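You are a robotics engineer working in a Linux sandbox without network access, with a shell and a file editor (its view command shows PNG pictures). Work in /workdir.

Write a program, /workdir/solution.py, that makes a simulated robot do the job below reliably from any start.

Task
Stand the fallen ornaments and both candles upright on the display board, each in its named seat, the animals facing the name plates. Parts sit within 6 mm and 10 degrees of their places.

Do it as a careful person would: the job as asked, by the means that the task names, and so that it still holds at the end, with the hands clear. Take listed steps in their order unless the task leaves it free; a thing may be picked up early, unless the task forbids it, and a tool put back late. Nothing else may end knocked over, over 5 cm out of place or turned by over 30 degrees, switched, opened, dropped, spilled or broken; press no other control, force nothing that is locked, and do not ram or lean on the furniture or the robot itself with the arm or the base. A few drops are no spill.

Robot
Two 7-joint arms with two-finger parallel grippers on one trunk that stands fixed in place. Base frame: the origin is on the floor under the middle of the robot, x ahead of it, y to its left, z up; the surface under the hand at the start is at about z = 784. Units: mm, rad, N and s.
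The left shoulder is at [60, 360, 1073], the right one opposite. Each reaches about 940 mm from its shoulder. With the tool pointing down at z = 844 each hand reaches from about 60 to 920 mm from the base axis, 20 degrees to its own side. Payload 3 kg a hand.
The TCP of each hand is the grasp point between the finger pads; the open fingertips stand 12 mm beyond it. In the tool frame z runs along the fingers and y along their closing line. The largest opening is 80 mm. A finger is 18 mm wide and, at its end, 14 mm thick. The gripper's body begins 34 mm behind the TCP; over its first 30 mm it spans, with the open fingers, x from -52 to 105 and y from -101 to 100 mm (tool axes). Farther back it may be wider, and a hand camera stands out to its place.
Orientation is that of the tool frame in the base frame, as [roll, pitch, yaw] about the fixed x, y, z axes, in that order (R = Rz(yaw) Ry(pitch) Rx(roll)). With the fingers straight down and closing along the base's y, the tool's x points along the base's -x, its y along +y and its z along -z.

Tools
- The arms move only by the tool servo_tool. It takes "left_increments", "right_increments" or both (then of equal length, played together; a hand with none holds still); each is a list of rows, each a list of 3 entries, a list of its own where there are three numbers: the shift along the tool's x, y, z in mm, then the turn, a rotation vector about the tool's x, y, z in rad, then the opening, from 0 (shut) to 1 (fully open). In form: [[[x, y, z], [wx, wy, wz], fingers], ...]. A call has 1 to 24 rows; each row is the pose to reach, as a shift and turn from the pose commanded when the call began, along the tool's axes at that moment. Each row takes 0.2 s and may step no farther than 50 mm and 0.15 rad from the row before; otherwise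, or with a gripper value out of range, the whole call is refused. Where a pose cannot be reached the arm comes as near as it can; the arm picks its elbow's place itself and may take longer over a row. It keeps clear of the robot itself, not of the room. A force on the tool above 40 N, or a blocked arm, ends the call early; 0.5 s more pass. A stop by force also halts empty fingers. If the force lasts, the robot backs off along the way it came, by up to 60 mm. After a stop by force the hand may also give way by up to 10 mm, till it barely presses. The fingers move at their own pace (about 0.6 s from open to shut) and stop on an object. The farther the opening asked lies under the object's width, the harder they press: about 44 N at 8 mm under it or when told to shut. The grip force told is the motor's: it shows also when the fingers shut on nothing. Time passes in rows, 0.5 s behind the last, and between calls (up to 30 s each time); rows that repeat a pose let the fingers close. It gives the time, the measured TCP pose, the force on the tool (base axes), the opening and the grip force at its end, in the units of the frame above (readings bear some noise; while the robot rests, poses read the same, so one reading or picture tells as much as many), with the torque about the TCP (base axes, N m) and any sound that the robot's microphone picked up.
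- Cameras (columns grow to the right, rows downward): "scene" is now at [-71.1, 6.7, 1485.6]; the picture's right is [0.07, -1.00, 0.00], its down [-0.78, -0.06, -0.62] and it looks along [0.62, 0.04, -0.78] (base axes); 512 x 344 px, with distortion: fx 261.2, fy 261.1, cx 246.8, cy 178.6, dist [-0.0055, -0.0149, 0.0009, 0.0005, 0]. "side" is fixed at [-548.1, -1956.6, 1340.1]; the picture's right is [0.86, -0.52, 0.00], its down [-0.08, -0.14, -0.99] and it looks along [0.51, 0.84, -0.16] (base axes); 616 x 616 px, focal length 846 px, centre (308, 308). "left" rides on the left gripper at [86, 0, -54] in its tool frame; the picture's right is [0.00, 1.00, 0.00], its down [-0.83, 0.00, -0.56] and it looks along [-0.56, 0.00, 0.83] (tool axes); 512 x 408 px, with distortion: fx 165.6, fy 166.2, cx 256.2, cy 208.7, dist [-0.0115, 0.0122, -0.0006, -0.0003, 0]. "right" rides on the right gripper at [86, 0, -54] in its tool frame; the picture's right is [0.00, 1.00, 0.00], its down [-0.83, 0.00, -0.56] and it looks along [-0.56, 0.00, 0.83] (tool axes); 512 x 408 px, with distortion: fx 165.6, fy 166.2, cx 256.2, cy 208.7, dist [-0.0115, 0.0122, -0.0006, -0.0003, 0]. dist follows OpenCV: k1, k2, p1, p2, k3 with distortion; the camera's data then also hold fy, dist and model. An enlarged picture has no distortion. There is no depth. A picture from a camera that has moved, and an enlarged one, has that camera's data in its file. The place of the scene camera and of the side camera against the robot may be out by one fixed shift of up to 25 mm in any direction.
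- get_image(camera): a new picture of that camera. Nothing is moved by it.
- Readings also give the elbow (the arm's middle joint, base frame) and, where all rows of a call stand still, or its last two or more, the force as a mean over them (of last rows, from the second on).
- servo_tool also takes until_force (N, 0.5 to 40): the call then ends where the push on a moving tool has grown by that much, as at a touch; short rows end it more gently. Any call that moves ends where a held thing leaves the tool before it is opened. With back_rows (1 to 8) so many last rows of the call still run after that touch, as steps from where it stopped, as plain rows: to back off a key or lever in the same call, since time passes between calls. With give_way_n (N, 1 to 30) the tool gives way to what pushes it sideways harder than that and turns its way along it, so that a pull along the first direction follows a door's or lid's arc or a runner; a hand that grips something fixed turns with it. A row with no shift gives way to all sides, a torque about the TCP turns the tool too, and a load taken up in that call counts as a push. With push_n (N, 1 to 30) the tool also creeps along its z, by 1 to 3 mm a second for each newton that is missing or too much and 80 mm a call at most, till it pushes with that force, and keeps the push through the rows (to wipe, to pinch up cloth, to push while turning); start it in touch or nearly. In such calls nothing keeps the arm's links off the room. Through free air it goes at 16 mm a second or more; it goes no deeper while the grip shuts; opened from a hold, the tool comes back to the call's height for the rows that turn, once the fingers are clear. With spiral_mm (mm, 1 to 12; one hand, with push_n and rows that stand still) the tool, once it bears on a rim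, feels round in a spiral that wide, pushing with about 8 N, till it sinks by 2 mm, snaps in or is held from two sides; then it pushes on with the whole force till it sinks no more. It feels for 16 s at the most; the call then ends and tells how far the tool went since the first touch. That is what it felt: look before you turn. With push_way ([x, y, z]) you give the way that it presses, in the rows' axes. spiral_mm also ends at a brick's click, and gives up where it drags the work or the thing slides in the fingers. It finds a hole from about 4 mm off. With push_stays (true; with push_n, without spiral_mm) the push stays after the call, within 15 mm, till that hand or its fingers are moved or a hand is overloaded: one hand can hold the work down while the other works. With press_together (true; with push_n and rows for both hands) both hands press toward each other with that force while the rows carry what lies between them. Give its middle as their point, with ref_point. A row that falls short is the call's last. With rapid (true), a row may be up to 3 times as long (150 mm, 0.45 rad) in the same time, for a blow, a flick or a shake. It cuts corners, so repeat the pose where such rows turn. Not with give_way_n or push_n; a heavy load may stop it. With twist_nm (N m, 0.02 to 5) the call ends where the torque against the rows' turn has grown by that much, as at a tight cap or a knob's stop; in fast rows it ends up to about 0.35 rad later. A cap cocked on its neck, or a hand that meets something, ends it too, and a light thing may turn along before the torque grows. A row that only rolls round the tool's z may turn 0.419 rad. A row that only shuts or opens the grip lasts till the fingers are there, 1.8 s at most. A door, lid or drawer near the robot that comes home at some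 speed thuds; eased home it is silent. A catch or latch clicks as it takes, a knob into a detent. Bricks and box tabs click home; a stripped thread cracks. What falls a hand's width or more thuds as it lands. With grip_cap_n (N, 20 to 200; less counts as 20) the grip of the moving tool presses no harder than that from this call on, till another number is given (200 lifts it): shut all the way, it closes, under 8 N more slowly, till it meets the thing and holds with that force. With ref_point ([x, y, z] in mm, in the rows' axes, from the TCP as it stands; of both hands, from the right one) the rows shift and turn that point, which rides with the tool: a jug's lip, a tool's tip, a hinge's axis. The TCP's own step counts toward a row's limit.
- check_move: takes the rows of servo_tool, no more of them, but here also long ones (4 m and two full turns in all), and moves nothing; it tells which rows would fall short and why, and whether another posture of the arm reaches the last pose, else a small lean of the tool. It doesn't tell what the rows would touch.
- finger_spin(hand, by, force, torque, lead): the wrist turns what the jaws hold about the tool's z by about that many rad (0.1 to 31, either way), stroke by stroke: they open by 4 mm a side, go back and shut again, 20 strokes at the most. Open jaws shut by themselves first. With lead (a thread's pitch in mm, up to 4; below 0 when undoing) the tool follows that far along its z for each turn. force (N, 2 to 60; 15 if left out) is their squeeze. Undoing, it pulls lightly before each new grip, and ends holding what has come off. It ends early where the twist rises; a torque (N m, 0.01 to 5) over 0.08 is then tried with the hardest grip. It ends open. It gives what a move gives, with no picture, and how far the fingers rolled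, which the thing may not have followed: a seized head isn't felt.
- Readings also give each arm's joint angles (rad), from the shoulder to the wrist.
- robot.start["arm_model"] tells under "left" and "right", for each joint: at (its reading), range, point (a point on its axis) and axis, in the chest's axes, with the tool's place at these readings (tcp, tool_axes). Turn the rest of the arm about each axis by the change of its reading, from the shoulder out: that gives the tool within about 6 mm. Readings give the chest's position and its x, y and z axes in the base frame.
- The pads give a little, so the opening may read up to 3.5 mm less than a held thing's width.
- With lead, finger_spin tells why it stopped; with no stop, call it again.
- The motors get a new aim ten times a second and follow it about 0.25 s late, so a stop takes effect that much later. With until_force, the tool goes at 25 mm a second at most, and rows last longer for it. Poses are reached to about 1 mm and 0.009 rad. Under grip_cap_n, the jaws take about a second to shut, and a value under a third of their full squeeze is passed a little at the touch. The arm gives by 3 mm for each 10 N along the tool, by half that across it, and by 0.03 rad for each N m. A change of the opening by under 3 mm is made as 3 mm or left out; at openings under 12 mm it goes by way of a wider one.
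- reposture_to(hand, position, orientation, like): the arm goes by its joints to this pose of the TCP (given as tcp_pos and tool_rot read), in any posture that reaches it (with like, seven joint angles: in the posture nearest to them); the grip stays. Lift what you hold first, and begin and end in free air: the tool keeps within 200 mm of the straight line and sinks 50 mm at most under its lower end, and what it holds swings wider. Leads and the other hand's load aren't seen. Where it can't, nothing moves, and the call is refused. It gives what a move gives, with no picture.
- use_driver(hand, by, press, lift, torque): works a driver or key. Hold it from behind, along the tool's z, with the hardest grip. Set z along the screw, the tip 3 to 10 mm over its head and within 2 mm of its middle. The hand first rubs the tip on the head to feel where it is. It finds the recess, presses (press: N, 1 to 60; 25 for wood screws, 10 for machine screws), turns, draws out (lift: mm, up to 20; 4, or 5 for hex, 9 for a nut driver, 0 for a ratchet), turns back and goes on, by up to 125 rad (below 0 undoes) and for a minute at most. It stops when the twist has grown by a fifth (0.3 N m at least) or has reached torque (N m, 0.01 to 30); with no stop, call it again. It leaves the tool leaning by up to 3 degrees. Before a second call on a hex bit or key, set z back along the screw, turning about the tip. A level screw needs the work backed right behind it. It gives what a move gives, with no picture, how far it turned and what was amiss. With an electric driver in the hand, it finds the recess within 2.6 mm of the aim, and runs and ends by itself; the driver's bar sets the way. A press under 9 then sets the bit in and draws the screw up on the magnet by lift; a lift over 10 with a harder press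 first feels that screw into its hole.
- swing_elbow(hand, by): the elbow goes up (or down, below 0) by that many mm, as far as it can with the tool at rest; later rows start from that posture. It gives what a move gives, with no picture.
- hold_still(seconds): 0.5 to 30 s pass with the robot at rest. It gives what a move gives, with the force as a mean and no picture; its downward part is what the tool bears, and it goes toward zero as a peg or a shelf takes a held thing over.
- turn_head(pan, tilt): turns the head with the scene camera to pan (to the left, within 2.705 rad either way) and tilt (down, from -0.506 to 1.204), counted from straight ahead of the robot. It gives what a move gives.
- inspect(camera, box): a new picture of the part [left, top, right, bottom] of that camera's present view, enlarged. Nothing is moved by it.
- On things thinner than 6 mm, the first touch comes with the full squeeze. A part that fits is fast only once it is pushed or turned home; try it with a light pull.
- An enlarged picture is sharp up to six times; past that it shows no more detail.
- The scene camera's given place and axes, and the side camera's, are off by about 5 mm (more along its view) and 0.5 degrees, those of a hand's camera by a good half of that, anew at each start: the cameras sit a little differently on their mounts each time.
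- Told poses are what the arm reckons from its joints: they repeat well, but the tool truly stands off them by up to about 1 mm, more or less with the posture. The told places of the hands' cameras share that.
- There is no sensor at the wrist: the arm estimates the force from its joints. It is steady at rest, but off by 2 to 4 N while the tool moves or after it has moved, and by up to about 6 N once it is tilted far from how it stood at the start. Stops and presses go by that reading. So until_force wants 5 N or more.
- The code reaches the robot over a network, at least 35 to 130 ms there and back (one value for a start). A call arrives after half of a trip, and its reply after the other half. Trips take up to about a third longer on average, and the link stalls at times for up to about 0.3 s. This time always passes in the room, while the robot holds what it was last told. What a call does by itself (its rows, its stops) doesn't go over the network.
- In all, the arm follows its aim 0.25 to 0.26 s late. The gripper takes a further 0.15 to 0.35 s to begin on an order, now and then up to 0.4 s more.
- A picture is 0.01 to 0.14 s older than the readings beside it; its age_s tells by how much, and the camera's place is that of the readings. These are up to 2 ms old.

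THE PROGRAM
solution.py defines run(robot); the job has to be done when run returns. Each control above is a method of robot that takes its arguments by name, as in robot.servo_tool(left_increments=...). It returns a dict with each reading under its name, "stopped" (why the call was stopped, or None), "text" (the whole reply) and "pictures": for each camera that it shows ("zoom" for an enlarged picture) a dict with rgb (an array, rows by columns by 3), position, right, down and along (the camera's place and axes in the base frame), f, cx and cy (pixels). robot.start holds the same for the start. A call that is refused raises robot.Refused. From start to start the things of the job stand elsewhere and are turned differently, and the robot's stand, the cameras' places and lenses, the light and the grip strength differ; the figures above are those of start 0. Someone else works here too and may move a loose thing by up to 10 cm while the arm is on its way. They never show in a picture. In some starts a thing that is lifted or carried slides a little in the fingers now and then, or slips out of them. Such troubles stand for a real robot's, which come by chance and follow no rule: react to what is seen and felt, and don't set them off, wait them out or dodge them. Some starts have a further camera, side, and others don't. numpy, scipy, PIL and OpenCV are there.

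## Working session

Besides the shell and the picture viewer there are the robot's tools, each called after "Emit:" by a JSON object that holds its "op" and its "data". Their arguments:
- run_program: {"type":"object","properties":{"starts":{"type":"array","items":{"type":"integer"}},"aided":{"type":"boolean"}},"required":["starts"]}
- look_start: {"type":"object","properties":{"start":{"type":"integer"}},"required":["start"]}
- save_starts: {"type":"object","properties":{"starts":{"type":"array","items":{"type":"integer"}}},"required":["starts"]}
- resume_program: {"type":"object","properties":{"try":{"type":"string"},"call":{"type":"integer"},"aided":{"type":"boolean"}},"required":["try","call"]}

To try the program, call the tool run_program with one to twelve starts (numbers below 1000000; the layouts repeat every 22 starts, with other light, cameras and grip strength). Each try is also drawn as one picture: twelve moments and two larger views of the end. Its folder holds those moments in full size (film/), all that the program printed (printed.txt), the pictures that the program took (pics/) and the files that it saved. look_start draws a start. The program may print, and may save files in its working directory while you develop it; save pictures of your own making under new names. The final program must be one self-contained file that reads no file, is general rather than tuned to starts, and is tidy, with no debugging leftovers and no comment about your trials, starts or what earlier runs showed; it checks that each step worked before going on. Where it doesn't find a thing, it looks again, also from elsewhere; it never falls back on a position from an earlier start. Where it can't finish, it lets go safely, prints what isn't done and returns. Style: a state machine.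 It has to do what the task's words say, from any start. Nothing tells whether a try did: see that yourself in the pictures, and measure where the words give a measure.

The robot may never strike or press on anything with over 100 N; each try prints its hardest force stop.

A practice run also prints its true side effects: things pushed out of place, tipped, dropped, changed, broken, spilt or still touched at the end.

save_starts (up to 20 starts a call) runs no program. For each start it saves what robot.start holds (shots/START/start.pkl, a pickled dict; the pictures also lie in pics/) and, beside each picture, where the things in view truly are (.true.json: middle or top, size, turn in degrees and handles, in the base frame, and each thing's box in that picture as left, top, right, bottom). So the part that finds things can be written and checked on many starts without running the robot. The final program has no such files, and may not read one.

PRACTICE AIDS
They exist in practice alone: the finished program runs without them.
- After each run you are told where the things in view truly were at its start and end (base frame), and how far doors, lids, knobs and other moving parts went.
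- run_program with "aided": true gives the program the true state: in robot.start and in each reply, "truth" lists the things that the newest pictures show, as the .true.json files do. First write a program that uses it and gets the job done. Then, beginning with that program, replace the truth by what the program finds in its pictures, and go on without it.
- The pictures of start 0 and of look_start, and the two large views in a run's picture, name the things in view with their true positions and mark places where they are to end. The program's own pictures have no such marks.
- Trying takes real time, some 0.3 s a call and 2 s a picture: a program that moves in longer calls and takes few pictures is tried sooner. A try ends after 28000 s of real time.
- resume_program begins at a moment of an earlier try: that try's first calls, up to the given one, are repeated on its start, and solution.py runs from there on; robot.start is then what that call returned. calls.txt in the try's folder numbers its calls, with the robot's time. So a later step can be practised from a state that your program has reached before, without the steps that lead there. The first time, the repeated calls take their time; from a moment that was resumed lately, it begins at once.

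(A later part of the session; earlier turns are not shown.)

```bash
cd /workdir; cat src/64_survey.py src/66_search.py src/36_room.py src/52_board.py
```

```text
# ---------------------------------------------------- looking round the table

BOARD_PLAY = (30, 30, 3, 0.0002, 0.0002, 0.05)
NEARBY_PLAY = (2, 2, 0.5, 0.0002, 0.0002, 0.003)
FIXED = (0.01,) * 3 + (0.00001,) * 3


def spot_board(cell):
    """Finds the board roughly with the head's camera. If that fails, the head turns and the hands draw back."""
    scene, (pan, tilt) = cell.cameras["scene"], cell.readings["head pan, tilt"]
    for draw_back in (False, True):
        for hand in cell.hands.values() if draw_back else ():
            hand.line(shifted(hand.tool, (min(0, 300 - hand.tool[0, 3]), 0, max(0, 1080 - hand.tool[2, 3]))), touch=TOUCH_N)
        for aside in (0, 0.35, -0.35):
            if abs(cell.readings["head pan, tilt"][0] - pan - aside) > 0.05:
                cell.call("turn_head", pan=pan + aside, tilt=tilt)
                scene.adopt(cell.call("get_image", camera="scene")["pictures"]["scene"])
            near = pose(None, (550, 0, TABLE_HEIGHT + BOARD_THICKNESS))
            board, score = match_board(scene.look(), near, 300, range(-24, 25, 3), 5)
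            if score > 0.6:
                return board
    raise Trouble("the display board is not to be seen")


def board_balls(board, ys, radius):
    return move_balls(board, np.array([(0, y, 0, radius) for y in ys], float))


def measure_cast(view, board):
    """The camera's colour cast, from the bare table in front of the board."""
    points = apply(board, [(x, y, -BOARD_THICKNESS) for x in range(-150, -80, 10) for y in range(-330, 331, 15)])
    points = points[view.sees(points)]
    if len(points) > 15:
        view.camera.cast[1:] = np.clip(np.median(view.sample(view.tones, points[None])[0], 0) - TABLE_TONE, -0.12, 0.12)[1:]


def board_views(hand):
    """Pictures of the board from several sides, taken with the hand's camera."""
    cell, views = hand.cell, []
    side = math.copysign(110, hand.arm.shoulder[1])
    for yaw, lean in ((0, 0), (0, 25), (80, 0), (170, -15), (-80, 0)):
        attitudes = [(yaw + more, lean) for more in (0, 15, -15)]
        tools = np.vstack([viewpoints(hand, apply(cell.board, (x, side, 0)), attitudes, (230, 270, 320)) for x in (-10, -70)])
        obstacles = cell.obstacles(hand)
        costs = crowding(obstacles.hand_gap(tools, hand.width), 25, 45) + np.arange(len(tools)) / 10
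        reach = next(reaches(hand, tools[:, None], costs, obstacles), None)
        if reach:
            reach.enter()
            views.append(cell.cameras[hand.name].look(board_balls(cell.board, (side - 130, side + 130), 100)))
            if len(views) == 1:
                board, score = match_board(views[0], cell.board, 60, range(-4, 5), 3)
                cell.board = board if score > 0.5 else cell.board
                measure_cast(views[0], cell.board)
    return views


def align_cameras(cell):
    """Finds the board exactly, and by it the errors in the mounts of all three cameras."""
    scene = cell.cameras["scene"]
    cell.board = spot_board(cell)
    views = []
    for hand in cell.hands.values():
        hand.other.park()
        views += board_views(hand)
        hand.park()
    cell.board, met = calibrate(cell.board, views, BOARD_PLAY, (4, 4, 4, 0.007, 0.007, 0.007), cell.screens())
    if met < 0.6:
        raise Trouble("the hands' cameras do not make out the board")
    whole = scene.look(board_balls(cell.board, (-300, 300), 130))
    seen, _ = match_board(whole, cell.board, 70, range(-3, 4), 3)
    scene.error = inverse(scene.mount) @ shifted(scene.frame, (cell.board - seen)[:3, 3])
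    views = [scene.look(board_balls(cell.board, (y,), 100)) for y in (-220, 0, 220)]
    calibrate(cell.board, views, FIXED, (15, 15, 15, 0.009, 0.009, 0.009), cell.screens())
    measure_cast(whole, cell.board)


GOOD, SURE, DOUBTFUL = 0.7, 0.5, 0.42
MOST_SETBACKS = 6
SEARCH_ORDER = ("flowers", "tiger", "spray", "candle", "lion", "panda", "rhino")


def zoom_on(camera, shape, frame):
    """An enlarged picture of a thing. Over the board, the picture's place is set true by the board's edges."""
    cell, pot_alone = camera.cell, shape.leafy and camera.hand
    view = camera.look([(*apply(frame, Z * 40), 100) if pot_alone else (*apply(frame, shape.centre), shape.radius + 35)])
    if cell.on_board(frame[:3, 3]):
        board, met = calibrate(cell.board, [view], NEARBY_PLAY, FIXED, cell.screens() + [move_balls(frame, shape.balls)])
        if met > 0.6:
            view.told = cell.board @ inverse(board) @ view.told
    return view


def overview(cell):
    corners = [(x, y, 30, 150) for x in (-220, 300) for y in (-330, 330)] + [(345, 0, 150, 80)]
    return cell.cameras["scene"].look(move_balls(cell.board, np.array(corners, float)))


def spot_freshener(cell, view):
    """Finds the air freshener, a tall pale can behind the board that the hands must keep clear of."""
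    probes = [((0, 27 * side, z), (0, 49 * side, z), 0.1) for side in (1, -1) for z in range(15, 200, 20)]
    probes += [((-12, y, z), (-out, y, 0), 0.08) for y in (-12, 0, 12) for z, out in ((6, 20), (14, 28))]
    probes += [((26, y, 208), (56, y, 212), 0.17) for y in (-12, 0, 12)]
    inner, outer, weights = (np.array(column, float) for column in zip(*probes))
    places = apply(cell.board, [(x, y, -BOARD_THICKNESS) for x in range(100, 386, 5) for y in range(-330, 351, 5)])
    ahead = unit((places - view.eye) * (1, 1, 0))
    axes = np.stack([ahead, np.cross(Z, ahead), np.broadcast_to(Z, ahead.shape)], 1)
    inner, outer, paleness = places[:, None] + inner @ axes, places[:, None] + outer @ axes, view.tones @ np.float32((1, -2, 3))
    scores = (np.clip(view.sample(paleness, inner) - view.sample(paleness, outer), -0.4, 0.4) * view.inside(outer)) @ weights
    for thing in cell.placed():
        scores[cdist(places, apply(thing.pose, thing.shape.spheres[:, :3])).min(1) < 35] = 0
    best = (scores > scores.max() - 0.08) & (np.linalg.norm(places - places[scores.argmax()], axis=1) < 40)
    if scores.max() > 0.8:
        cell.freshener = pose(cell.board[:3, :3], places[best].mean(0))


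def sightings(cell, thing, view):
    """Places on the table where the picture has the thing's colour and no other thing is known."""
    shape, places = thing.shape, []
    others = np.vstack([(0, 0, -1e4, 0)] + [move_balls(other.pose, other.shape.balls[other.shape.balls[:, 3] < 17])
                                            for other in cell.placed(thing)])
    height = cell.board[2, 3] + (80 if shape.leafy else 5)
    for ray in spots(view, shape):
        place = view.eye + ray * (height - view.eye[2]) / min(ray[2], -0.05)
        if cell.on_table(place + shape.leafy * 60 * unit(cell.board[:3, 3] - place)) and view.sees(place[None], [others])[0]:
            places.append(place)
    return places


def identify(cell, thing, view, place):
    """How the thing would best lie about this place to explain the picture: (agreement, pose)."""
    shape, screens, found = thing.shape, cell.screens(thing), [(0.0, None)]
    place = next((seen for seen in sightings(cell, thing, view) if np.linalg.norm(seen - place) < shape.radius + 10), place)
    for guess in resting_guesses(view, shape, place, cell.ground(place), screens):
        guess = shifted(guess, Z * (cell.ground(apply(guess, shape.centre)) - cell.ground(place)))
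        for reaches in (NEAR_SEARCH, WIDE_SEARCH):
            frame = fit_resting(shape, guess, [view], screens, reaches)
            if all(np.linalg.norm(apply(frame, shape.centre) - other.centre) > 28 for other in cell.placed(thing)):
                found.append((agreement(shape, frame, view, screens), frame))
    return max(found, key=lambda one: one[0])


def search(cell, thing, view):
    """Looks for the thing in a wide picture, and more closely wherever that has its colour."""
    found = [(SURE, None)]
    for place in sightings(cell, thing, view)[:4]:
        close = view.camera.look([(*place, thing.shape.radius + 45)])
        found.append(identify(cell, thing, close, place))
        if found[-1][0] > GOOD:
            break
    thing.pose = max(found, key=lambda one: one[0])[1]


def confirm(cell, thing, view):
    """Checks that the thing is still where it was. If it has been moved, its pose is renewed or dropped."""
    shape, screens = thing.shape, cell.screens(thing)
    for closely in (False, True):
        view = zoom_on(view.camera, shape, thing.pose) if closely else view
        frame = fit_resting(shape, thing.pose, [view], screens)
        score = agreement(shape, frame, view, screens)
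        if score > SURE and not departs(frame, thing.pose, 9, 12, shape.centre):
            return
    if view.sees(shape.outline(thing.pose, view.eye)[0], screens).mean() > 0.45:
        thing.pose, thing.seat = frame if score > GOOD else None, None


def sweep(cell, missing):
    """Looks for things that the head does not see from above each part of the table."""
    for x, y in itertools.product((-170, 60, 260), (-240, 0, 240)):
        hand = cell.hands["left" if y > 0 else "right"]
        if any(thing.pose is None for thing in missing):
            hand.other.park()
            reach = plan_look(hand, apply(cell.board, [(x, y, 0)]), 330)
            if reach:
                reach.enter()
                view = cell.cameras[hand.name].look([(*apply(cell.board, (x, y, 0)), 220)])
                for thing in missing:
                    if thing.pose is None:
                        search(cell, thing, view)
    for thing in missing:
        thing.setbacks += 2 * (thing.pose is None)


def survey(cell):
    """Brings the places of all things up to date, with both hands out of the way."""
    cell.park_hands()
    view = overview(cell)
    for thing in cell.placed():
        confirm(cell, thing, view)
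    for thing in sorted(cell.things, key=lambda thing: SEARCH_ORDER.index(thing.name)):
        if thing.pose is None:
            search(cell, thing, view)
    spot_freshener(cell, view)
    sweep(cell, [thing for thing in cell.things if thing.pose is None and thing.setbacks < MOST_SETBACKS])


def locate(cell, thing, views):
    """Fits a thing that rests somewhere to the views, the newest first. Older ones count as far as that one bears them out."""
    shape, screens = thing.shape, cell.screens(thing)
    frames = [fit_resting(shape, thing.pose, views[:1], screens, reaches) for reaches in (NEAR_SEARCH, WIDE_SEARCH)]
    frames += [fit_resting(shape, nearest(seat.poses(cell.board), thing.pose), views[:1], screens)
               for seat in cell.free_seats(thing) if difference(seat.poses(cell.board)[0], thing.pose)[0] < 40]
    found = [(agreement(shape, frame, views[0], screens), frame) for frame in frames]
    if max(score for score, _ in found) < GOOD and not shape.leafy:
        score, frame = identify(cell, thing, views[0], thing.centre)
        found.append((score - 0.1, frame))
    score, frame = max(found, key=lambda one: one[0])
    if score < DOUBTFUL:
        thing.pose = thing.seat = None
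        search(cell, thing, views[0].camera.look())
        raise Trouble(f"the {thing.name} is not where it was")
    for count in range(len(views), 1, -1):
        joint = [fit_resting(shape, guess, views[:count], screens, reaches)
                 for guess, reaches in ((thing.pose, NEAR_SEARCH), (frame, NEAR_SEARCH), (frame, WIDE_SEARCH))]
        scores = np.array([[agreement(shape, one, view, screens) for view in views[:count]] for one in joint])
        best = scores.sum(1).argmax()
        if scores[best, 0] > score - 0.06:
            frame = joint[best]
            break
    thing.pose = frame


def examine(cell, thing):
    """Takes a close look at the thing with a hand's camera. Returns the views that it was fitted to."""
    shape = thing.shape
    views = [zoom_on(cell.cameras["scene"], shape, thing.pose)]
    for hand in sorted(cell.hands.values(), key=lambda hand: np.linalg.norm(hand.arm.shoulder - thing.centre)):
        reach = plan_look(hand, shape.landmarks(thing.pose), 200, [views[0].eye], thing)
        if reach:
            hand.other.park()
            reach.enter()
            views.insert(0, zoom_on(cell.cameras[hand.name], shape, thing.pose))
            break
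    locate(cell, thing, views)
    return views


# ---------------------------------------------- the board and the room round it
# Places are in the board's frame: origin in the middle of its top, x away from the name plates.

TABLE_HEIGHT = 784.0
BOARD_HALF = np.array([65.0, 340.0])
BOARD_THICKNESS = 17.0
POCKET_DEPTH, FELT_DEPTH = 6.0, 3.2
PLATE_X, PLATE_Z, PLATE_HALF = -51.8, 1.0, np.array([9.5, 34.6])
SEAT_X = 11.1
TABLE_TOP = (((-340, -380), (417, 385)), ((-340, 0), (-20, 520)))
FURNITURE = (
    ((-333, -369, -800), (417, 1200, -BOARD_THICKNESS)),                      # table
    ((*-BOARD_HALF, -BOARD_THICKNESS), (*BOARD_HALF, 0)),                     # board
    ((412, -1500, -800), (700, 1500, 1500)),                                  # wall
    ((-28, 377, -20), (417, 513, 1500)),                                      # pillar
    ((-90, 505, -20), (417, 1200, 1500)),                                     # other people's things
    ((200, -1500, -800), (417, -495, -40)),                                   # dresser
    ((355, -1500, -40), (417, -495, 1500)),                                   # mirror
    ((220, -1500, 140), (417, -510, 1500)))                                   # curtain
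BEHIND_BOARD = ((70, -480, -20), (417, 385, 205))
FRESHENER = Shape.strung(np.array([0, 0, 20, 46]), np.array([0, 0, 185, 46]))
ROBOT_STAND = ((-400, -500, 0), (170, 500, 742))                              # in the base frame


class Seat:
    def __init__(self, name, y, length, width):
        self.name, self.centre, self.half = name, np.array([SEAT_X, y, 0.0]), np.array([length, width]) / 2
        self.round = name == "candle"

    def poses(self, board):
        """The ways in which its thing may stand in it; an animal has one, facing the name plate."""
        folds = SHAPES[self.name].folds
        return np.array([board @ pose(turn(Z, 180 + 360 * k / folds), self.centre - Z * POCKET_DEPTH) for k in range(folds)])


SEATS = [Seat("spray", 291.1, 38.9, 38.9), Seat("panda", 207.7, 54.9, 36.4), Seat("rhino", 124.3, 57.9, 39.4),
         Seat("candle", 40.8, 53.4, 53.4), Seat("candle", -42.7, 53.4, 53.4), Seat("lion", -124.2, 57.4, 31.4),
         Seat("tiger", -201.8, 88.4, 33.4), Seat("flowers", -297.6, 59.9, 59.9)]

# The pot comes last, because its flowers overhang the seats beside it.
ORDER = ("panda", "rhino", "lion", "spray", "candle", "candle", "tiger", "flowers")


# --------------------------------------------------------- finding the board

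WOOD_RISES, LIGHT_FALLS = np.array([0, 2.0, 0]), np.array([-0.6, 0, 0])


def border(centre, half, is_round=False):
    """Points on the border of a rectangle or circle of the board, with their outward normals."""
    if is_round:
        angles = np.arange(40) * math.pi / 20
        normals = np.column_stack([np.cos(angles), np.sin(angles), 0 * angles])
        return centre + normals * half[0], normals
    sides = [(normal, along * t) for normal, along in ((X, Y), (-X, Y), (Y, X), (-Y, X)) for t in np.linspace(-0.75, 0.75, 10)]
    normals, spread = np.array(sides).transpose(1, 0, 2)
    return centre + (normals + spread) * (*half, 0), normals


def board_edges(board, eye, seats=SEATS):
    """Borders of the name plates and of the felt that shows in the seats: points, normals and kinds of edge."""
    points, normals, kinds = [], [], []
    for seat in seats:
        rim, outward = border(seat.centre, seat.half, seat.round)
        wall_shows = ((apply(inverse(board), eye) - rim) * outward).sum(1) < 0
        plate, around = border(np.array([PLATE_X, seat.centre[1], PLATE_Z]), PLATE_HALF)
        points += [rim - np.outer(wall_shows, Z * FELT_DEPTH), plate]
        normals += [outward, around]
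        kinds += [WOOD_RISES] * len(rim) + [LIGHT_FALLS] * len(plate)
    points, normals = apply(board, np.vstack(points)), np.vstack(normals) @ board[:3, :3].T
    return points, unit(np.cross(np.cross(Z, normals), eye - points)), np.array(kinds)


def match_board(view, near, reach, yaws, cell_size):
    """The board's frame where its drawing fits the picture best, and the correlation there."""
    def grid(half):
        x, y = np.meshgrid(*[np.arange(-n, n + 1) * cell_size for n in (half // cell_size)], indexing="ij")
        return np.dstack([x, y, 0 * x])

    drawn = grid(BOARD_HALF + 14)
    drawing = np.zeros(drawn.shape[:2] + (2,), np.float32)
    drawing[(np.abs(drawn[..., :2]) < BOARD_HALF).all(2)] = (0.4, 0.2)
    for seat in SEATS:
        offset = (drawn - seat.centre)[..., :2] / seat.half
        drawing[np.linalg.norm(offset, 2 if seat.round else np.inf, axis=2) < 1] = (-0.2, 0)
        drawing[(np.abs(drawn[..., :2] - (PLATE_X, seat.centre[1])) < PLATE_HALF).all(2)] = (0.1, 0.35)
    ground, best = grid(BOARD_HALF + 14 + reach), (-1, None)
    for yaw in yaws:
        frame = near @ pose(turn(Z, yaw))
        points = apply(frame, ground.reshape(-1, 3)).reshape(ground.shape)
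        seen = view.inside(points).astype(np.float32)
        tones = view.sample(view.tones, points)
        tones = np.dstack([tones[..., 1], -tones[..., 2] - 0.1]) * seen[..., None]
        product, energy, drawn_energy = (cv2.matchTemplate(a, b, cv2.TM_CCORR) for a, b in (
            (tones, drawing), ((tones ** 2).sum(2), np.ones_like(drawing[..., 0])), (seen, (drawing ** 2).sum(2))))
        scores = product / np.sqrt(np.abs(energy * drawn_energy) + 0.01 * (drawing ** 2).sum() ** 2)
        row, column = np.unravel_index(scores.argmax(), scores.shape)
        if scores.max() > best[0]:
            best = scores.max(), frame @ pose(None, ground[row, column] - drawn[0, 0])
    return best[1], best[0]


def calibrate(board, views, board_play, camera_play, screens=()):
    """Fits the board's frame and the cameras' errors to the edges in all views.

    A play says how far (mm, then rad) each is expected to be off. Returns the board and the share of edges met.
    """
    cameras = list(dict.fromkeys(view.camera for view in views))
    before = [camera.error for camera in cameras]
    plays = np.concatenate([board_play] + [camera_play] * len(cameras) + [(0.6,) * 3 + (0.0003,) * 3] * len(views))
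    first, change = board, np.zeros(len(plays))
    for reach in (8, 5, 3, 2, 2, 1.5):
        rows, wanted, met = [np.diag(1 / plays)], [-change / plays], []
        for number, view in enumerate(views):
            points, normals, kinds = board_edges(board, view.eye)
            seen = view.sees(points, screens)
            if seen.sum() < 20:
                continue
            points, normals = points[seen], normals[seen]
            offsets, clearness = view.edges(points, normals, reach, kinds[seen])
            row = np.zeros((len(points), len(plays)))
            row[:, :6] = sensitivity(board, points, normals)
            own = 6 * (1 + len(cameras) + number)
            for column in (6 + 6 * cameras.index(view.camera), own):
                row[:, column:column + 6] = -sensitivity(view.frame, points, normals)
            offsets -= row[:, own:own + 6] @ change[own:own + 6]
            weights = robust(offsets, clearness, reach, 80) / 0.3
            rows.append(row * weights[:, None])
            wanted.append(offsets * weights)
            met.append((clearness > 0.5) & (np.abs(offsets) < 1))
        change += np.linalg.lstsq(np.vstack(rows), np.concatenate(wanted), rcond=None)[0]
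        board = first @ twist(change[:6])
        for camera, error, part in zip(cameras, before, change[6:].reshape(-1, 6)):
            camera.error = error @ twist(part)
    return board, np.concatenate(met).mean() if met else 0.0
```

```bash
cd /workdir; cat dev/plan0.py dev/fake.py dev/trace.py dev/only.py dev/record.py; cat /tmp/plan.py; ls runs | tail -30
```

```text
BASE=None
FRESH={0: [295.0, 262.0], 1: [358.0, 244.0], 2: [332.0, 271.0], 3: [325.0, 271.0], 4: [303.0, 298.0], 5: [366.0, 312.0], 6: [324.0, 255.0], 7: [350.0, 326.0], 8: [371.0, 313.0], 9: [309.0, 250.0], 10: [327.0, 318.0], 11: [311.0, 321.0], 12: [354.0, 245.0], 13: [375.0, 291.0], 14: [339.0, 314.0], 15: [359.0, 255.0], 16: [347.0, 238.0], 17: [309.0, 303.0], 18: [313.0, 235.0], 19: [320.0, 315.0], 20: [370.0, 256.0], 21: [354.0, 322.0]}
def layout(n):
    global BASE
    if BASE is None:
        d=load_rec('016_start13'); BASE=d['views'][-1]['things'],json.load(open('/workdir/shots/13/pics/000_scene.true.json'))['things']
    c=Cell(FakeRobot(n)); T={}
    for f in glob.glob(f'/workdir/shots/{n}/pics/*.true.json'):
        for t in json.load(open(f))['things']: T[t['name'],t.get('tilt',0)<10]=t
    by=T['display board',True]['centre'][1]; c.board=pose(None,(518,by,801))
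    for t,(name,p) in zip(c.things,BASE[0]):
        key={'spray':'room spray bottle','candle':'gold candle','flowers':'artificial flower pot'}.get(name,'toy '+name); up=p[2,2]>.7
        a=[x for x in BASE[1] if x['name']==key and (x['tilt']<10)==up][0]; b=T[key,up]
        t.pose=pose(turn(Z,b['yaw']-a['yaw']),b['centre'])@pose(None,-np.array(a['centre']))@p
    F=T.get(('air freshener',True)); c.freshener=c.board@pose(None,(*(np.array(FRESH[n])+(4,3)),-17))
    for h in c.hands.values(): c.robot.set(h.name,h.arm.outline(h.home[None])[0][0],h.home)
    c.readings.update(c.robot.r); return c,F is not None
def say(r):
    return f"{r.hand.name[0]} {r.purpose} c{r.cost:.1f} at{r.grasp.tool[:3,3].round()} lean{r.grasp.lean:.0f}/{math.degrees(math.acos(min(1,-r.goal[2,2]))):.0f} w{r.grasp.width:.0f}"
def play(n):
    c,F=layout(n); print('start',n,'freshener',F); j=Job(c.robot); j.cell=c
    for k in range(20):
        t0=time.time()
        for t,p in j.agenda():
            r=plan_pick(c,t,p)
            if r: break
            print('   --',t.name,p)
        else: break
        o=plan_onward(r.hand,t,r.grasp,r.purpose,r.place); s=say(r); t.picks+=1
        if r.purpose=='shift': t.shifts+=1; s+=f' {(o.place-t.pose)[:3,3]}'
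        if r.purpose=='pass':
            g=o.takes.grasp; s+=f" -> at{g.tool[:3,3].round()} lean{g.lean:.0f} pc{partners(t.shape,r.grasp)[0][0]:.1f} c{o.cost:.1f}"; o=plan_seating(r.hand.other,t,g)
        print('  ',t.name,s,f'on{o.cost:.1f} {time.time()-t0:.1f}s'); t.pose,t.seat=o.place,o.seat
    print('undone',[t.name for t in c.things if not t.seat])
import pickle
class FakeRefused(Exception): pass
class FakeRobot:
    Refused=FakeRefused
    def __init__(s,n):
        s.start=pickle.load(open(f'/workdir/shots/{n}/start.pkl','rb'))
        import json; s.start['truth']=json.load(open(f'/workdir/shots/{n}/pics/000_scene.true.json'))['things']
        s.r={k:v for k,v in s.start.items() if k not in('pictures','truth','arm_model')}; s.r['stopped']=None
        ch=pose(np.array(s.start['chest axes']).T,s.start['chest position']); s.arm={h:Arm(s.start['arm_model'][h],ch) for h in HANDS}; s.trace=[]
    def T(s,h): return pose(Rotation.from_euler('xyz',s.r[h+'_tool_rot']).as_matrix(),s.r[h+'_tcp_pos'])
    def set(s,h,T,q):
        s.r[h+'_tcp_pos']=T[:3,3].tolist(); s.r[h+'_tool_rot']=Rotation.from_matrix(T[:3,:3]).as_euler('xyz').tolist(); s.r[h+'_joint angles']=list(q)
    def reposture_to(s,hand,position,orientation,like):
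        s.r['time_s']+=1+np.abs(np.array(like)-s.r[hand+'_joint angles']).max()/.6; s.trace.append((hand,np.round(position)))
        s.set(hand,pose(Rotation.from_euler('xyz',orientation).as_matrix(),position),like); return dict(s.r)
    def servo_tool(s,left_increments=None,right_increments=None,**kw):
        for h,rows in (('left',left_increments),('right',right_increments)):
            if rows:
                T=s.T(h)@twist(np.r_[rows[-1][0],rows[-1][1]]); q=s.arm[h].follow(np.array(s.r[h+'_joint angles']),T[None]); s.r['time_s']+=.5+.2*len(rows)
                if q is not None: s.set(h,T,q[0])
                s.r[h+'_width']=80*rows[-1][2]
        return dict(s.r)
    def get_image(s,**k): return dict(s.r)
    inspect=get_image

# ---- development tracing
NAMES={'spray':'spray','candle':'gold candle','flowers':'flower pot'}
def truth_of(c,name,near):
    T=[x for x in c.readings.get('truth') or () if NAMES.get(name,name) in x['name']]
    return min(T,key=lambda x:np.linalg.norm(x['centre']-near)) if T else None
def vs_truth(c,name,frame):
    if frame is None: return None
    ce=apply(frame,SHAPES[name].centre); x=truth_of(c,name,ce)
    return x and f"err{(ce-x['centre']).round(1)} tilt {math.degrees(math.acos(min(1,frame[2,2]))):.0f}/{x['tilt']} yaw {math.degrees(math.atan2(frame[1,0],frame[0,0])):.0f}/{x['yaw']}"
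CALLS=[0]; T0=time.time()
_call=Cell.call
def _c(s,control,**a):
    CALLS[0]+=1; r=_call(s,control,**a)
    if r['stopped']: 
        h=a.get('hand') or ('left' if 'left_increments' in a else 'right')
        log('      stop',CALLS[0],control,h,r['stopped'][:70],np.array(r[h+'_tcp_pos']),np.array(r[h+'_contact_force']))
    snd=[l for l in r['text'].split('\n') if 'sound' in l.lower() or 'heard' in l.lower()]
    if snd: log('      SOUND',CALLS[0],snd)
    return r
Cell.call=_c
def wrap_state(name):
    f=getattr(Job,name)
    @functools.wraps(f)
    def g(s):
        TAG[0]=name+' '+(s.thing.name if s.thing else ''); t=time.process_time()
        log(f"{name} {s.thing.name if s.thing else ''} call {CALLS[0]} view {len(REC)} t {s.cell.readings['time_s']:.0f} real {time.time()-T0:.0f}")
        try: r=f(s)
        except Trouble as e: log('   TROUBLE',e); raise
        if name in('choose','route') and s.reach and r.__name__ in('pick','place','pass_on'):
            q=s.reach; g_=q.grasp or (q.takes and q.takes.grasp)
            log('   plan',s.thing.name,q.hand.name,q.purpose or r.__name__,f'cost {q.cost:.1f}',six(q.goal).round(),g_ and f'at {g_.tool[:3,3].round()} lean {g_.lean:.0f} w {g_.width:.0f}')
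        if name=='survey':
            log('   '+'; '.join(f"{t.name} {'SEAT' if t.seat else None if t.pose is None else t.centre.round()}" for t in s.cell.things))
        if name=='verify' and STOP_AFTER and s.thing.name==STOP_AFTER: return None
        return r
    setattr(Job,name,g)
for n in 'align survey choose pick shift lift route pass_on place verify abandon recover finish'.split(): wrap_state(n)
_locate=locate
def locate(cell,thing,views):
    old=thing.pose; _locate(cell,thing,views)
    log('   locate',thing.name,[v.number for v in views],np.array([agreement(thing.shape,thing.pose,v,cell.screens(thing)) for v in views]),'moved',np.array(difference(old,thing.pose,thing.shape.centre)),vs_truth(cell,thing.name,thing.pose))
_ml=measure_load
def measure_load(hand,*h):
    old=hand.load_pose; t=time.process_time(); v=_ml(hand,*h); d=inverse(hand.tool)@hand.load_pose@inverse(old)@hand.tool
    log('   load',hand.load.name,[x.number for x in v],np.array([agreement(hand.load.shape,hand.load_pose,x,hand.cell.screens()) for x in v]),'moved',six(d).round(1),vs_truth(hand.cell,hand.load.name,hand.load_pose),f'w {hand.width} {time.process_time()-t:.1f}s')
    for x in v: REC[x.number]['fitted']=(hand.load.name,hand.load_pose)
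    return v
_grip=grip
def grip(hand,thing,grasp,frame):
    log('   grip off',six(inverse(frame@grasp.tool)@hand.tool).round(1),'force',hand.reading('contact_force'))
    _grip(hand,thing,grasp,frame); log('   grip',hand.width,round(grasp.width,1),hand.reading('gripper_force'),hand.reading('contact_force'))
_lower=lower
def lower(hand,goal):
    r=_lower(hand,goal); log('   lower',round(r,1),six(inverse(goal)@hand.tool).round(1),hand.reading('contact_force')); return r
_cal=calibrate
def calibrate(board,views,bp,cp,screens=()):
    b,m=_cal(board,views,bp,cp,screens)
    if len(views)>1 or m<0.7: log('   board',[v.number for v in views],six(inverse(board)@b),round(m,2))
    if len(views)==1 and m>0.6: REC[views[0].number]['anchor']=board@inverse(b)
    return b,m
_si=sits_in
def sits_in(cell,seat,frame):
    r=_si(cell,seat,frame); log('   sits',r,six(inverse(nearest(seat.poses(cell.board),frame))@frame).round(1),vs_truth(cell,seat.name,frame)); return r
_pw=plan_watch
def plan_watch(holder,goal):
    t=time.process_time(); r=_pw(holder,goal)
    log('   watch',r and (round(r.cost,1),(apply(r.goal,holder.cell.cameras[r.hand.name].mount[:3,3])-goal[:3,3]).round()),f'{time.process_time()-t:.1f}s'); return r
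_pg=passing_gap
STOP_AFTER=None
def run(robot):
    j=Job(robot)
    try: j.run()
    finally: dump(j.cell); log('end',CALLS[0],len(REC),j.cell.readings['time_s'],time.time()-T0,time.process_time())

# ---- experiment: only some things, by start number
import os
START=int(os.getcwd().split('start')[-1].split('_')[0])
ONLY=PLAN.get(START)
_ag=Job.agenda
def _agenda(s): return [(t,p) for t,p in _ag(s) if not ONLY or t.name in ONLY or (t.name=='flowers' and p==SHIFT and t.shifts<1)]
Job.agenda=_agenda

import pickle,time
np.set_printoptions(precision=2,suppress=True,linewidth=200)
def six(T): return np.r_[T[:3,3],Rotation.from_matrix(T[:3,:3]).as_euler('xyz',degrees=True)]
REC=[]; TAG=['']; LOG=open('log.txt','w')
def log(*a): print(*a,file=LOG,flush=True)
_vi=View.__init__
def _vinit(s,camera,picture,boxes,balls):
    _vi(s,camera,picture,boxes,balls); c=camera.cell; s.number=len(REC)
    REC.append(dict(picture={**{k:picture[k] for k in('position','right','down','along','f','cx','cy')},'jpg':cv2.imencode('.jpg',picture['rgb'],[cv2.IMWRITE_JPEG_QUALITY,97,cv2.IMWRITE_JPEG_SAMPLING_FACTOR,cv2.IMWRITE_JPEG_SAMPLING_FACTOR_444])[1]},cam=camera.name,boxes=boxes,balls=balls,tag=TAG[0],
      truth=c.readings.get('truth'),error=camera.error.copy(),cast=camera.cast.copy(),board=c.board,time=c.readings['time_s'],
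      things=[(t.name,t.pose) for t in c.things],seats=[t.seat and SEATS.index(t.seat) for t in c.things],freshener=c.freshener,hands={n:(h.tool,h.width,h.joints,h.load and h.load.name,h.load and h.load_pose) for n,h in c.hands.items()}))
View.__init__=_vinit
def dump(c):
    pickle.dump(dict(views=REC,board=c.board,errors={n:k.error for n,k in c.cameras.items()},casts={n:k.cast for n,k in c.cameras.items()},
       start={k:v for k,v in c.robot.start.items() if k!='pictures'}),open('rec.pkl','wb'))
PLAN={13:['flowers'],2:['flowers'],0:['candle'],8:['tiger'],14:['candle']}
014_start2
014_start27
015_start1
016_start0
016_start11
016_start13
016_start16
016_start21
016_start5
017_start0
018_start0
019_start13
020_start13
021_start1
022_start1
023_start13
024_start0
024_start2
025_start1
025_start10
025_start11
025_start14
025_start15
025_start3
025_start4
025_start5
025_start6
025_start7
025_start8
025_start9
```

```bash
cd /workdir; cat dev/plan0.py > /tmp/play.py; echo 'for n in map(int,sys.argv[1:]): play(n); sys.stdout.flush()' >> /tmp/play.py; (timeout 550 tools/run.sh /tmp/play.py 0 1 6 > /tmp/pa.txt 2>&1 &) ; timeout 550 tools/run.sh /tmp/play.py 8 14 9 > /tmp/pb.txt 2>&1; sleep 5; cat /tmp/pa.txt /tmp/pb.txt
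```

```text
start 0 freshener False
   flowers r shift c1.4 at[-19.   0.  64.] lean120/36 w72 [-15. -50.   0.] on1.2 1.2s
   panda l pass c16.6 at[ 0. -6. 33.] lean100/3 w35 -> at[28.  0. 38.] lean40 pc7.1 c3.4 on2.5 4.5s
   rhino r pass c14.7 at[-1. -5. 32.] lean129/19 w35 -> at[25.  0. 33.] lean30 pc2.9 c4.1 on2.4 4.8s
   lion l pass c11.9 at[-1. -6. 37.] lean90/11 w26 -> at[26.  0. 33.] lean30 pc2.8 c2.9 on1.7 4.0s
   spray l stand c4.5 at[ 0.  0. 73.] lean90/3 w35 on0.7 1.8s
   spray r seat c3.3 at[ 0.  0. 76.] lean0/0 w35 on1.1 0.6s
   -- candle ('seat', 'stand', 'pass')
   candle r seat c1.3 at[ 0.  0. 40.] lean10/10 w50 on0.5 3.0s
   -- candle ('seat', 'stand', 'pass')
   tiger r pass c17.4 at[ 7.  6. 36.] lean100/11 w28 -> at[35.  0. 40.] lean40 pc5.2 c3.6 on2.5 4.4s
   -- candle ('seat', 'stand', 'pass')
   -- flowers ('shift',)
   -- candle ('lay',)
   candle l shift c5.5 at[ 1. -2. 30.] lean124/42 w68 [-15. -60.   0.] on1.2 2.0s
   candle l pass c8.0 at[ 0. -3. 30.] lean120/32 w50 -> at[ 0.  0. 46.] lean0 pc1.3 c1.8 on0.4 9.2s
   flowers l pass c17.5 at[-19.   0.  34.] lean120/36 w63 -> at[19. -0. 54.] lean80 pc2.7 c9.9 on3.1 8.4s
undone []
start 1 freshener False
   panda l pass c16.6 at[ 0. -6. 33.] lean100/3 w35 -> at[28.  0. 38.] lean40 pc7.1 c3.4 on2.6 3.1s
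   rhino r pass c14.9 at[-1. -5. 32.] lean129/19 w35 -> at[25.  0. 33.] lean30 pc2.9 c4.3 on2.6 3.0s
   lion l pass c11.7 at[-1. -6. 37.] lean90/11 w26 -> at[26.  0. 33.] lean30 pc2.8 c2.8 on1.6 2.8s
   spray l stand c4.4 at[ 0.  0. 60.] lean80/7 w35 on0.6 1.6s
   spray l seat c3.3 at[ 0.  0. 73.] lean40/40 w35 on1.1 0.6s
   -- candle ('seat', 'stand', 'pass')
   candle l seat c1.4 at[ 0.  0. 40.] lean10/8 w50 on0.5 2.8s
   candle l pass c8.9 at[ 0. -2. 29.] lean130/42 w50 -> at[ 0.  0. 46.] lean0 pc0.4 c1.9 on0.2 3.9s
   -- tiger ('seat', 'stand', 'pass')
   flowers r shift c1.6 at[-19.   0.  64.] lean120/36 w72 [-15. -30.   0.] on1.2 0.9s
   -- tiger ('seat', 'stand', 'pass')
   flowers l shift c1.6 at[-19.   0.  64.] lean120/36 w72 [ -5. -30.   0.] on1.5 0.9s
   -- tiger ('seat', 'stand', 'pass')
   -- flowers ('shift',)
   tiger l lay c19.3 at[ 6.  3. 37.] lean90/36 w28 on0.7 3.3s
   -- tiger ('seat', 'stand', 'pass')
   -- flowers ('shift',)
   tiger r lay c15.0 at[ 7. -0. 37.] lean90/6 w28 on0.7 6.1s
   -- tiger ('seat', 'stand', 'pass')
   -- flowers ('shift',)
   tiger r lay c15.0 at[ 7. -0. 37.] lean90/6 w28 on0.7 5.1s
   -- tiger ('seat', 'stand', 'pass')
   -- flowers ('shift',)
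   tiger r lay c15.0 at[ 7. -0. 37.] lean90/6 w28 on0.7 3.8s
   -- tiger ('seat', 'stand', 'pass')
   -- flowers ('shift',)
   tiger r lay c15.0 at[ 7. -0. 37.] lean90/6 w28 on0.7 3.7s
   -- tiger ('seat', 'stand', 'pass')
   -- flowers ('shift',)
   tiger r lay c15.0 at[ 7. -0. 37.] lean90/6 w28 on0.7 3.9s
   -- tiger ('seat', 'stand', 'pass')
   -- flowers ('shift',)
   tiger r lay c15.0 at[ 7. -0. 37.] lean90/6 w28 on0.7 3.9s
   -- tiger ('seat', 'stand', 'pass')
   -- flowers ('shift',)
   tiger r lay c15.0 at[ 7. -0. 37.] lean90/6 w28 on0.7 3.5s
   -- tiger ('seat', 'stand', 'pass')
   -- flowers ('shift',)
   tiger r lay c15.0 at[ 7. -0. 37.] lean90/6 w28 on0.7 4.1s
   flowers l pass c9.4 at[-19.   0.  64.] lean120/36 w72 -> at[19. -0. 64.] lean80 pc2.7 c4.7 on2.7 4.8s
undone ['tiger']
start 8 freshener False
   flowers l shift c1.4 at[-19.   0.  64.] lean120/36 w72 [-15. -50.   0.] on1.2 1.1s
   panda l pass c16.6 at[ 0. -6. 33.] lean100/3 w35 -> at[28.  0. 38.] lean40 pc7.1 c3.4 on2.6 5.6s
   rhino r pass c14.9 at[-1. -5. 32.] lean129/19 w35 -> at[25.  0. 33.] lean30 pc2.9 c4.3 on2.6 6.1s
   lion l pass c11.7 at[-1. -6. 37.] lean90/11 w26 -> at[26.  0. 33.] lean30 pc2.8 c2.8 on1.6 4.2s
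   spray l stand c4.5 at[ 0.  0. 73.] lean90/3 w35 on0.7 2.2s
   spray l seat c3.3 at[ 0.  0. 73.] lean40/40 w35 on1.1 0.8s
   candle l pass c11.0 at[ 0.  0. 31.] lean90/2 w60 -> at[ 0.  2. 49.] lean40 pc4.3 c3.4 on1.7 10.7s
   candle l seat c1.3 at[ 0.  0. 40.] lean10/9 w50 on0.6 2.6s
   -- tiger ('seat', 'stand', 'pass')
   -- flowers ('shift',)
   -- tiger ('lay',)
   -- tiger ('shift',)
   flowers l pass c9.4 at[-19.   0.  64.] lean120/36 w72 -> at[19. -0. 64.] lean80 pc2.7 c4.7 on2.7 6.2s
   -- tiger ('seat', 'stand', 'pass')
   -- tiger ('lay',)
   -- tiger ('shift',)
undone ['tiger']
start 14 freshener False
   flowers l shift c1.4 at[-19.   0.  64.] lean120/36 w72 [-15. -50.   0.] on1.1 0.4s
   panda l pass c16.6 at[ 0. -6. 33.] lean100/3 w35 -> at[28.  0. 38.] lean40 pc7.1 c3.4 on2.6 2.1s
   rhino r pass c14.9 at[-1. -5. 32.] lean129/19 w35 -> at[25.  0. 33.] lean30 pc2.9 c4.3 on2.6 2.5s
   lion l pass c12.0 at[-3. -3. 37.] lean90/6 w25 -> at[26.  0. 33.] lean30 pc3.9 c3.0 on1.6 1.7s
   spray l stand c4.4 at[ 0.  0. 60.] lean80/7 w35 on0.6 1.2s
   spray l seat c3.3 at[ 0.  0. 73.] lean40/40 w35 on1.1 0.5s
   candle l pass c8.0 at[ 0. -3. 30.] lean120/32 w50 -> at[ 0.  0. 46.] lean0 pc1.3 c1.8 on0.2 7.8s
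   candle l seat c1.3 at[ 0.  0. 40.] lean10/9 w50 on0.6 2.0s
   -- tiger ('seat', 'stand', 'pass')
   -- flowers ('shift',)
   tiger l lay c21.4 at[10.  6. 38.] lean90/36 w32 on0.6 3.2s
   -- tiger ('seat', 'stand', 'pass')
   -- flowers ('shift',)
   tiger l lay c15.0 at[ 7. -0. 37.] lean90/6 w28 on0.8 4.1s
   -- tiger ('seat', 'stand', 'pass')
   -- flowers ('shift',)
   tiger r lay c15.0 at[ 7. -0. 37.] lean90/6 w28 on0.7 3.9s
   -- tiger ('seat', 'stand', 'pass')
   -- flowers ('shift',)
   tiger r lay c14.9 at[ 7. -0. 37.] lean90/6 w28 on0.7 3.9s
   -- tiger ('seat', 'stand', 'pass')
   -- flowers ('shift',)
   tiger r lay c14.9 at[ 7. -0. 37.] lean90/6 w28 on0.7 3.9s
   -- tiger ('seat', 'stand', 'pass')
   -- flowers ('shift',)
   tiger r lay c14.9 at[ 7. -0. 37.] lean90/6 w28 on0.7 4.0s
   -- tiger ('seat', 'stand', 'pass')
   -- flowers ('shift',)
   tiger r lay c14.9 at[ 7. -0. 37.] lean90/6 w28 on0.7 4.0s
   -- tiger ('seat', 'stand', 'pass')
   -- flowers ('shift',)
   tiger r lay c14.9 at[ 7. -0. 37.] lean90/6 w28 on0.7 3.9s
   -- tiger ('seat', 'stand', 'pass')
   -- flowers ('shift',)
   tiger r lay c14.9 at[ 7. -0. 37.] lean90/6 w28 on0.7 3.6s
   flowers l pass c9.4 at[-19.   0.  64.] lean120/36 w72 -> at[19. -0. 64.] lean80 pc2.7 c4.7 on2.7 3.9s
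undone ['tiger']
start 9 freshener False
   flowers l shift c1.4 at[-19.   0.  64.] lean120/36 w72 [-15. -50.   0.] on1.3 0.5s
   panda l pass c16.6 at[ 0. -6. 33.] lean100/3 w35 -> at[28.  0. 38.] lean40 pc7.1 c3.4 on2.6 2.9s
   rhino r pass c14.9 at[-1. -5. 32.] lean129/19 w35 -> at[25.  0. 33.] lean30 pc2.9 c4.3 on2.6 2.8s
   lion l pass c12.4 at[-3. -3. 37.] lean90/6 w25 -> at[26.  0. 33.] lean30 pc3.9 c3.0 on1.6 2.0s
   spray l stand c4.4 at[ 0.  0. 60.] lean80/7 w35 on0.6 1.4s
   spray l seat c3.3 at[ 0.  0. 73.] lean40/40 w35 on1.1 0.6s
   candle l pass c11.6 at[ 0.  0. 31.] lean90/2 w60 -> at[ 0.  2. 49.] lean40 pc4.3 c3.4 on1.7 4.4s
   candle l seat c1.6 at[ 0.  0. 40.] lean10/8 w50 on0.5 2.0s
   -- tiger ('seat', 'stand', 'pass')
   -- flowers ('shift',)
   tiger r lay c20.0 at[ 6.  3. 37.] lean90/36 w28 on0.6 4.6s
   -- tiger ('seat', 'stand', 'pass')
   -- flowers ('shift',)
   tiger r lay c15.0 at[ 7. -0. 37.] lean90/6 w28 on0.7 3.9s
   -- tiger ('seat', 'stand', 'pass')
   -- flowers ('shift',)
   tiger r lay c15.0 at[ 7. -0. 37.] lean90/6 w28 on0.7 3.8s
   -- tiger ('seat', 'stand', 'pass')
   -- flowers ('shift',)
   tiger r lay c15.0 at[ 7. -0. 37.] lean90/6 w28 on0.7 3.2s
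   -- tiger ('seat', 'stand', 'pass')
   -- flowers ('shift',)
   tiger r lay c15.0 at[ 7. -0. 37.] lean90/6 w28 on0.7 3.5s
   -- tiger ('seat', 'stand', 'pass')
   -- flowers ('shift',)
   tiger r lay c15.0 at[ 7. -0. 37.] lean90/6 w28 on0.7 3.7s
   -- tiger ('seat', 'stand', 'pass')
   -- flowers ('shift',)
   tiger r lay c15.0 at[ 7. -0. 37.] lean90/6 w28 on0.7 3.0s
   -- tiger ('seat', 'stand', 'pass')
   -- flowers ('shift',)
   tiger r lay c15.0 at[ 7. -0. 37.] lean90/6 w28 on0.7 3.1s
   -- tiger ('seat', 'stand', 'pass')
   -- flowers ('shift',)
   tiger r lay c15.0 at[ 7. -0. 37.] lean90/6 w28 on0.7 3.2s
   flowers l pass c9.4 at[-19.   0.  64.] lean120/36 w72 -> at[19. -0. 64.] lean80 pc2.7 c4.7 on2.7 3.7s
undone ['tiger']
```

```bash
cd /workdir; cat src/10_geometry.py | sed -n 1,159p
```

```text
import functools
import itertools
import math

import cv2
import numpy as np
from scipy import ndimage
from scipy.sparse.csgraph import dijkstra
from scipy.spatial.distance import cdist
from scipy.spatial.transform import Rotation


class Trouble(Exception):
    """A step did not work; the state machine recovers and looks again."""


class Refusal(Trouble):
    """The robot would not do a call, and nothing has moved."""


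# ------------------------------------------------------------------ geometry

DEG = math.pi / 180
X, Y, Z = np.eye(3)
HANDS = ("left", "right")


def unit(v):
    v = np.asarray(v, float)
    return v / np.linalg.norm(v, axis=-1, keepdims=True)


def turn(axis, degrees):
    return Rotation.from_rotvec(np.asarray(axis, float) * degrees * DEG).as_matrix()


def rotvec(matrix):
    return Rotation.from_matrix(matrix).as_rotvec()


def pose(rotation=None, position=(0, 0, 0)):
    result = np.eye(4)
    if rotation is not None:
        result[:3, :3] = rotation
    result[:3, 3] = position
    return result


def inverse(frame):
    return np.linalg.inv(frame)


def apply(frames, points):
    """Points (n, 3) or one point through one frame or a stack of frames."""
    points = np.asarray(points, float)
    moved = np.atleast_2d(points) @ np.swapaxes(frames[..., :3, :3], -1, -2) + frames[..., None, :3, 3]
    return moved[..., 0, :] if points.ndim == 1 else moved


def shifted(frame, shift):
    """The frame moved along the base axes."""
    return pose(None, shift) @ frame


def backed(tool, distance):
    """The tool drawn back along its fingers."""
    return tool @ pose(None, (0, 0, -distance))


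def twist(change):
    """A small motion from a shift and a rotation vector."""
    return pose(Rotation.from_rotvec(change[3:]).as_matrix(), change[:3])


def difference(a, b, at=(0, 0, 0)):
    """Distance in mm (of the point 'at') and angle in degrees between two frames."""
    angle = np.linalg.norm(rotvec(a[:3, :3].T @ b[:3, :3])) / DEG
    return float(np.linalg.norm(apply(a, at) - apply(b, at))), float(angle)


def departs(a, b, distance, angle, at=(0, 0, 0)):
    return np.greater(difference(a, b, at), (distance, angle)).any()


def nearest(frames, frame):
    return min(frames, key=lambda one: difference(one, frame)[1])


def tool_pose(position, approach, closing):
    z = unit(approach)
    y = unit(closing - z * np.dot(closing, z))
    return pose(np.column_stack([np.cross(y, z), y, z]), position)


def looking(eye, target):
    """A frame at the eye whose z points at the target."""
    sight = unit(target - eye)
    return tool_pose(eye, sight, np.eye(3)[np.abs(sight).argmin()])


def hanging(position, yaw=0, lean=0):
    """The tool pointing down, turned about the vertical and leant toward its camera."""
    return pose(turn(Z, yaw) @ turn(Y, 180 - lean), position)


class Boxes:
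    """Oriented boxes, each given as (frame, lower corner, upper corner)."""

    def __init__(self, boxes):
        self.boxes = [(frame, np.array(low, float), np.array(high, float)) for frame, low, high in boxes]
        self.axes = np.hstack([frame[:3, :3] for frame, _, _ in self.boxes])
        self.offset = np.hstack([apply(frame, (low + high) / 2) @ frame[:3, :3] for frame, low, high in self.boxes])
        self.half = np.array([(high - low) / 2 for _, low, high in self.boxes])

    def distance(self, points):
        """Signed distance of each point to the nearest box."""
        out = np.abs(points @ self.axes - self.offset).reshape(points.shape[:-1] + self.half.shape) - self.half
        deepest = np.maximum(np.maximum(out[..., 0], out[..., 1]), out[..., 2])
        out = np.maximum(out, 0)
        return (np.sqrt(np.einsum("...i,...i->...", out, out)) + np.minimum(deepest, 0)).min(-1)

    def cut(self, eye, points, grow):
        """Whether a box, grown a little, lies between the eye and each point."""
        start = (eye @ self.axes - self.offset).reshape(self.half.shape)
        way = ((points - eye) @ self.axes).reshape((-1,) + self.half.shape)
        way[way == 0] = 1e-9
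        middle, spread = -start / way, (self.half + grow) / np.abs(way)
        enter, leave = (middle - spread).max(2), (middle + spread).min(2)
        return ((enter < leave) & (enter > 0) & (enter < 1.02)).any(1)

    def edge_points(self, spacing):
        points = []
        for frame, low, high in self.boxes:
            counts = np.ceil((high - low) / spacing).astype(int) + 1
            grid = np.array(list(itertools.product(*map(np.linspace, low, high, counts))))
            points.append(apply(frame, grid[((grid == low) | (grid == high)).sum(1) >= 2]))
        return np.vstack(points)

    def moved(self, frame):
        return [(frame @ own, low, high) for own, low, high in self.boxes]


def move_balls(frames, balls):
    centres = apply(frames, balls[:, :3])
    return np.concatenate([centres, np.broadcast_to(balls[:, 3:], centres.shape[:-1] + (1,))], -1)


def screened(eye, points, balls):
    """Whether a ball lies between the eye and each point."""
    centres, ranges = balls[:, :3] - eye, np.linalg.norm(points - eye, axis=1, keepdims=True)
    along = ((points - eye) / ranges) @ centres.T
    return (((centres ** 2).sum(1) - along ** 2 < (balls[:, 3] + 1) ** 2) & (along > 0) & (along < ranges)).any(1)


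def ball_gaps(moving, fixed):
    """Least gap between each set of moving balls (n, k, 4) and the fixed balls (m, 4)."""
    flat = moving.reshape(-1, 4)
    gaps = (cdist(flat[:, :3], fixed[:, :3]) - fixed[:, 3]).min(1) - flat[:, 3]
    return gaps.reshape(moving.shape[:2]).min(1)
```

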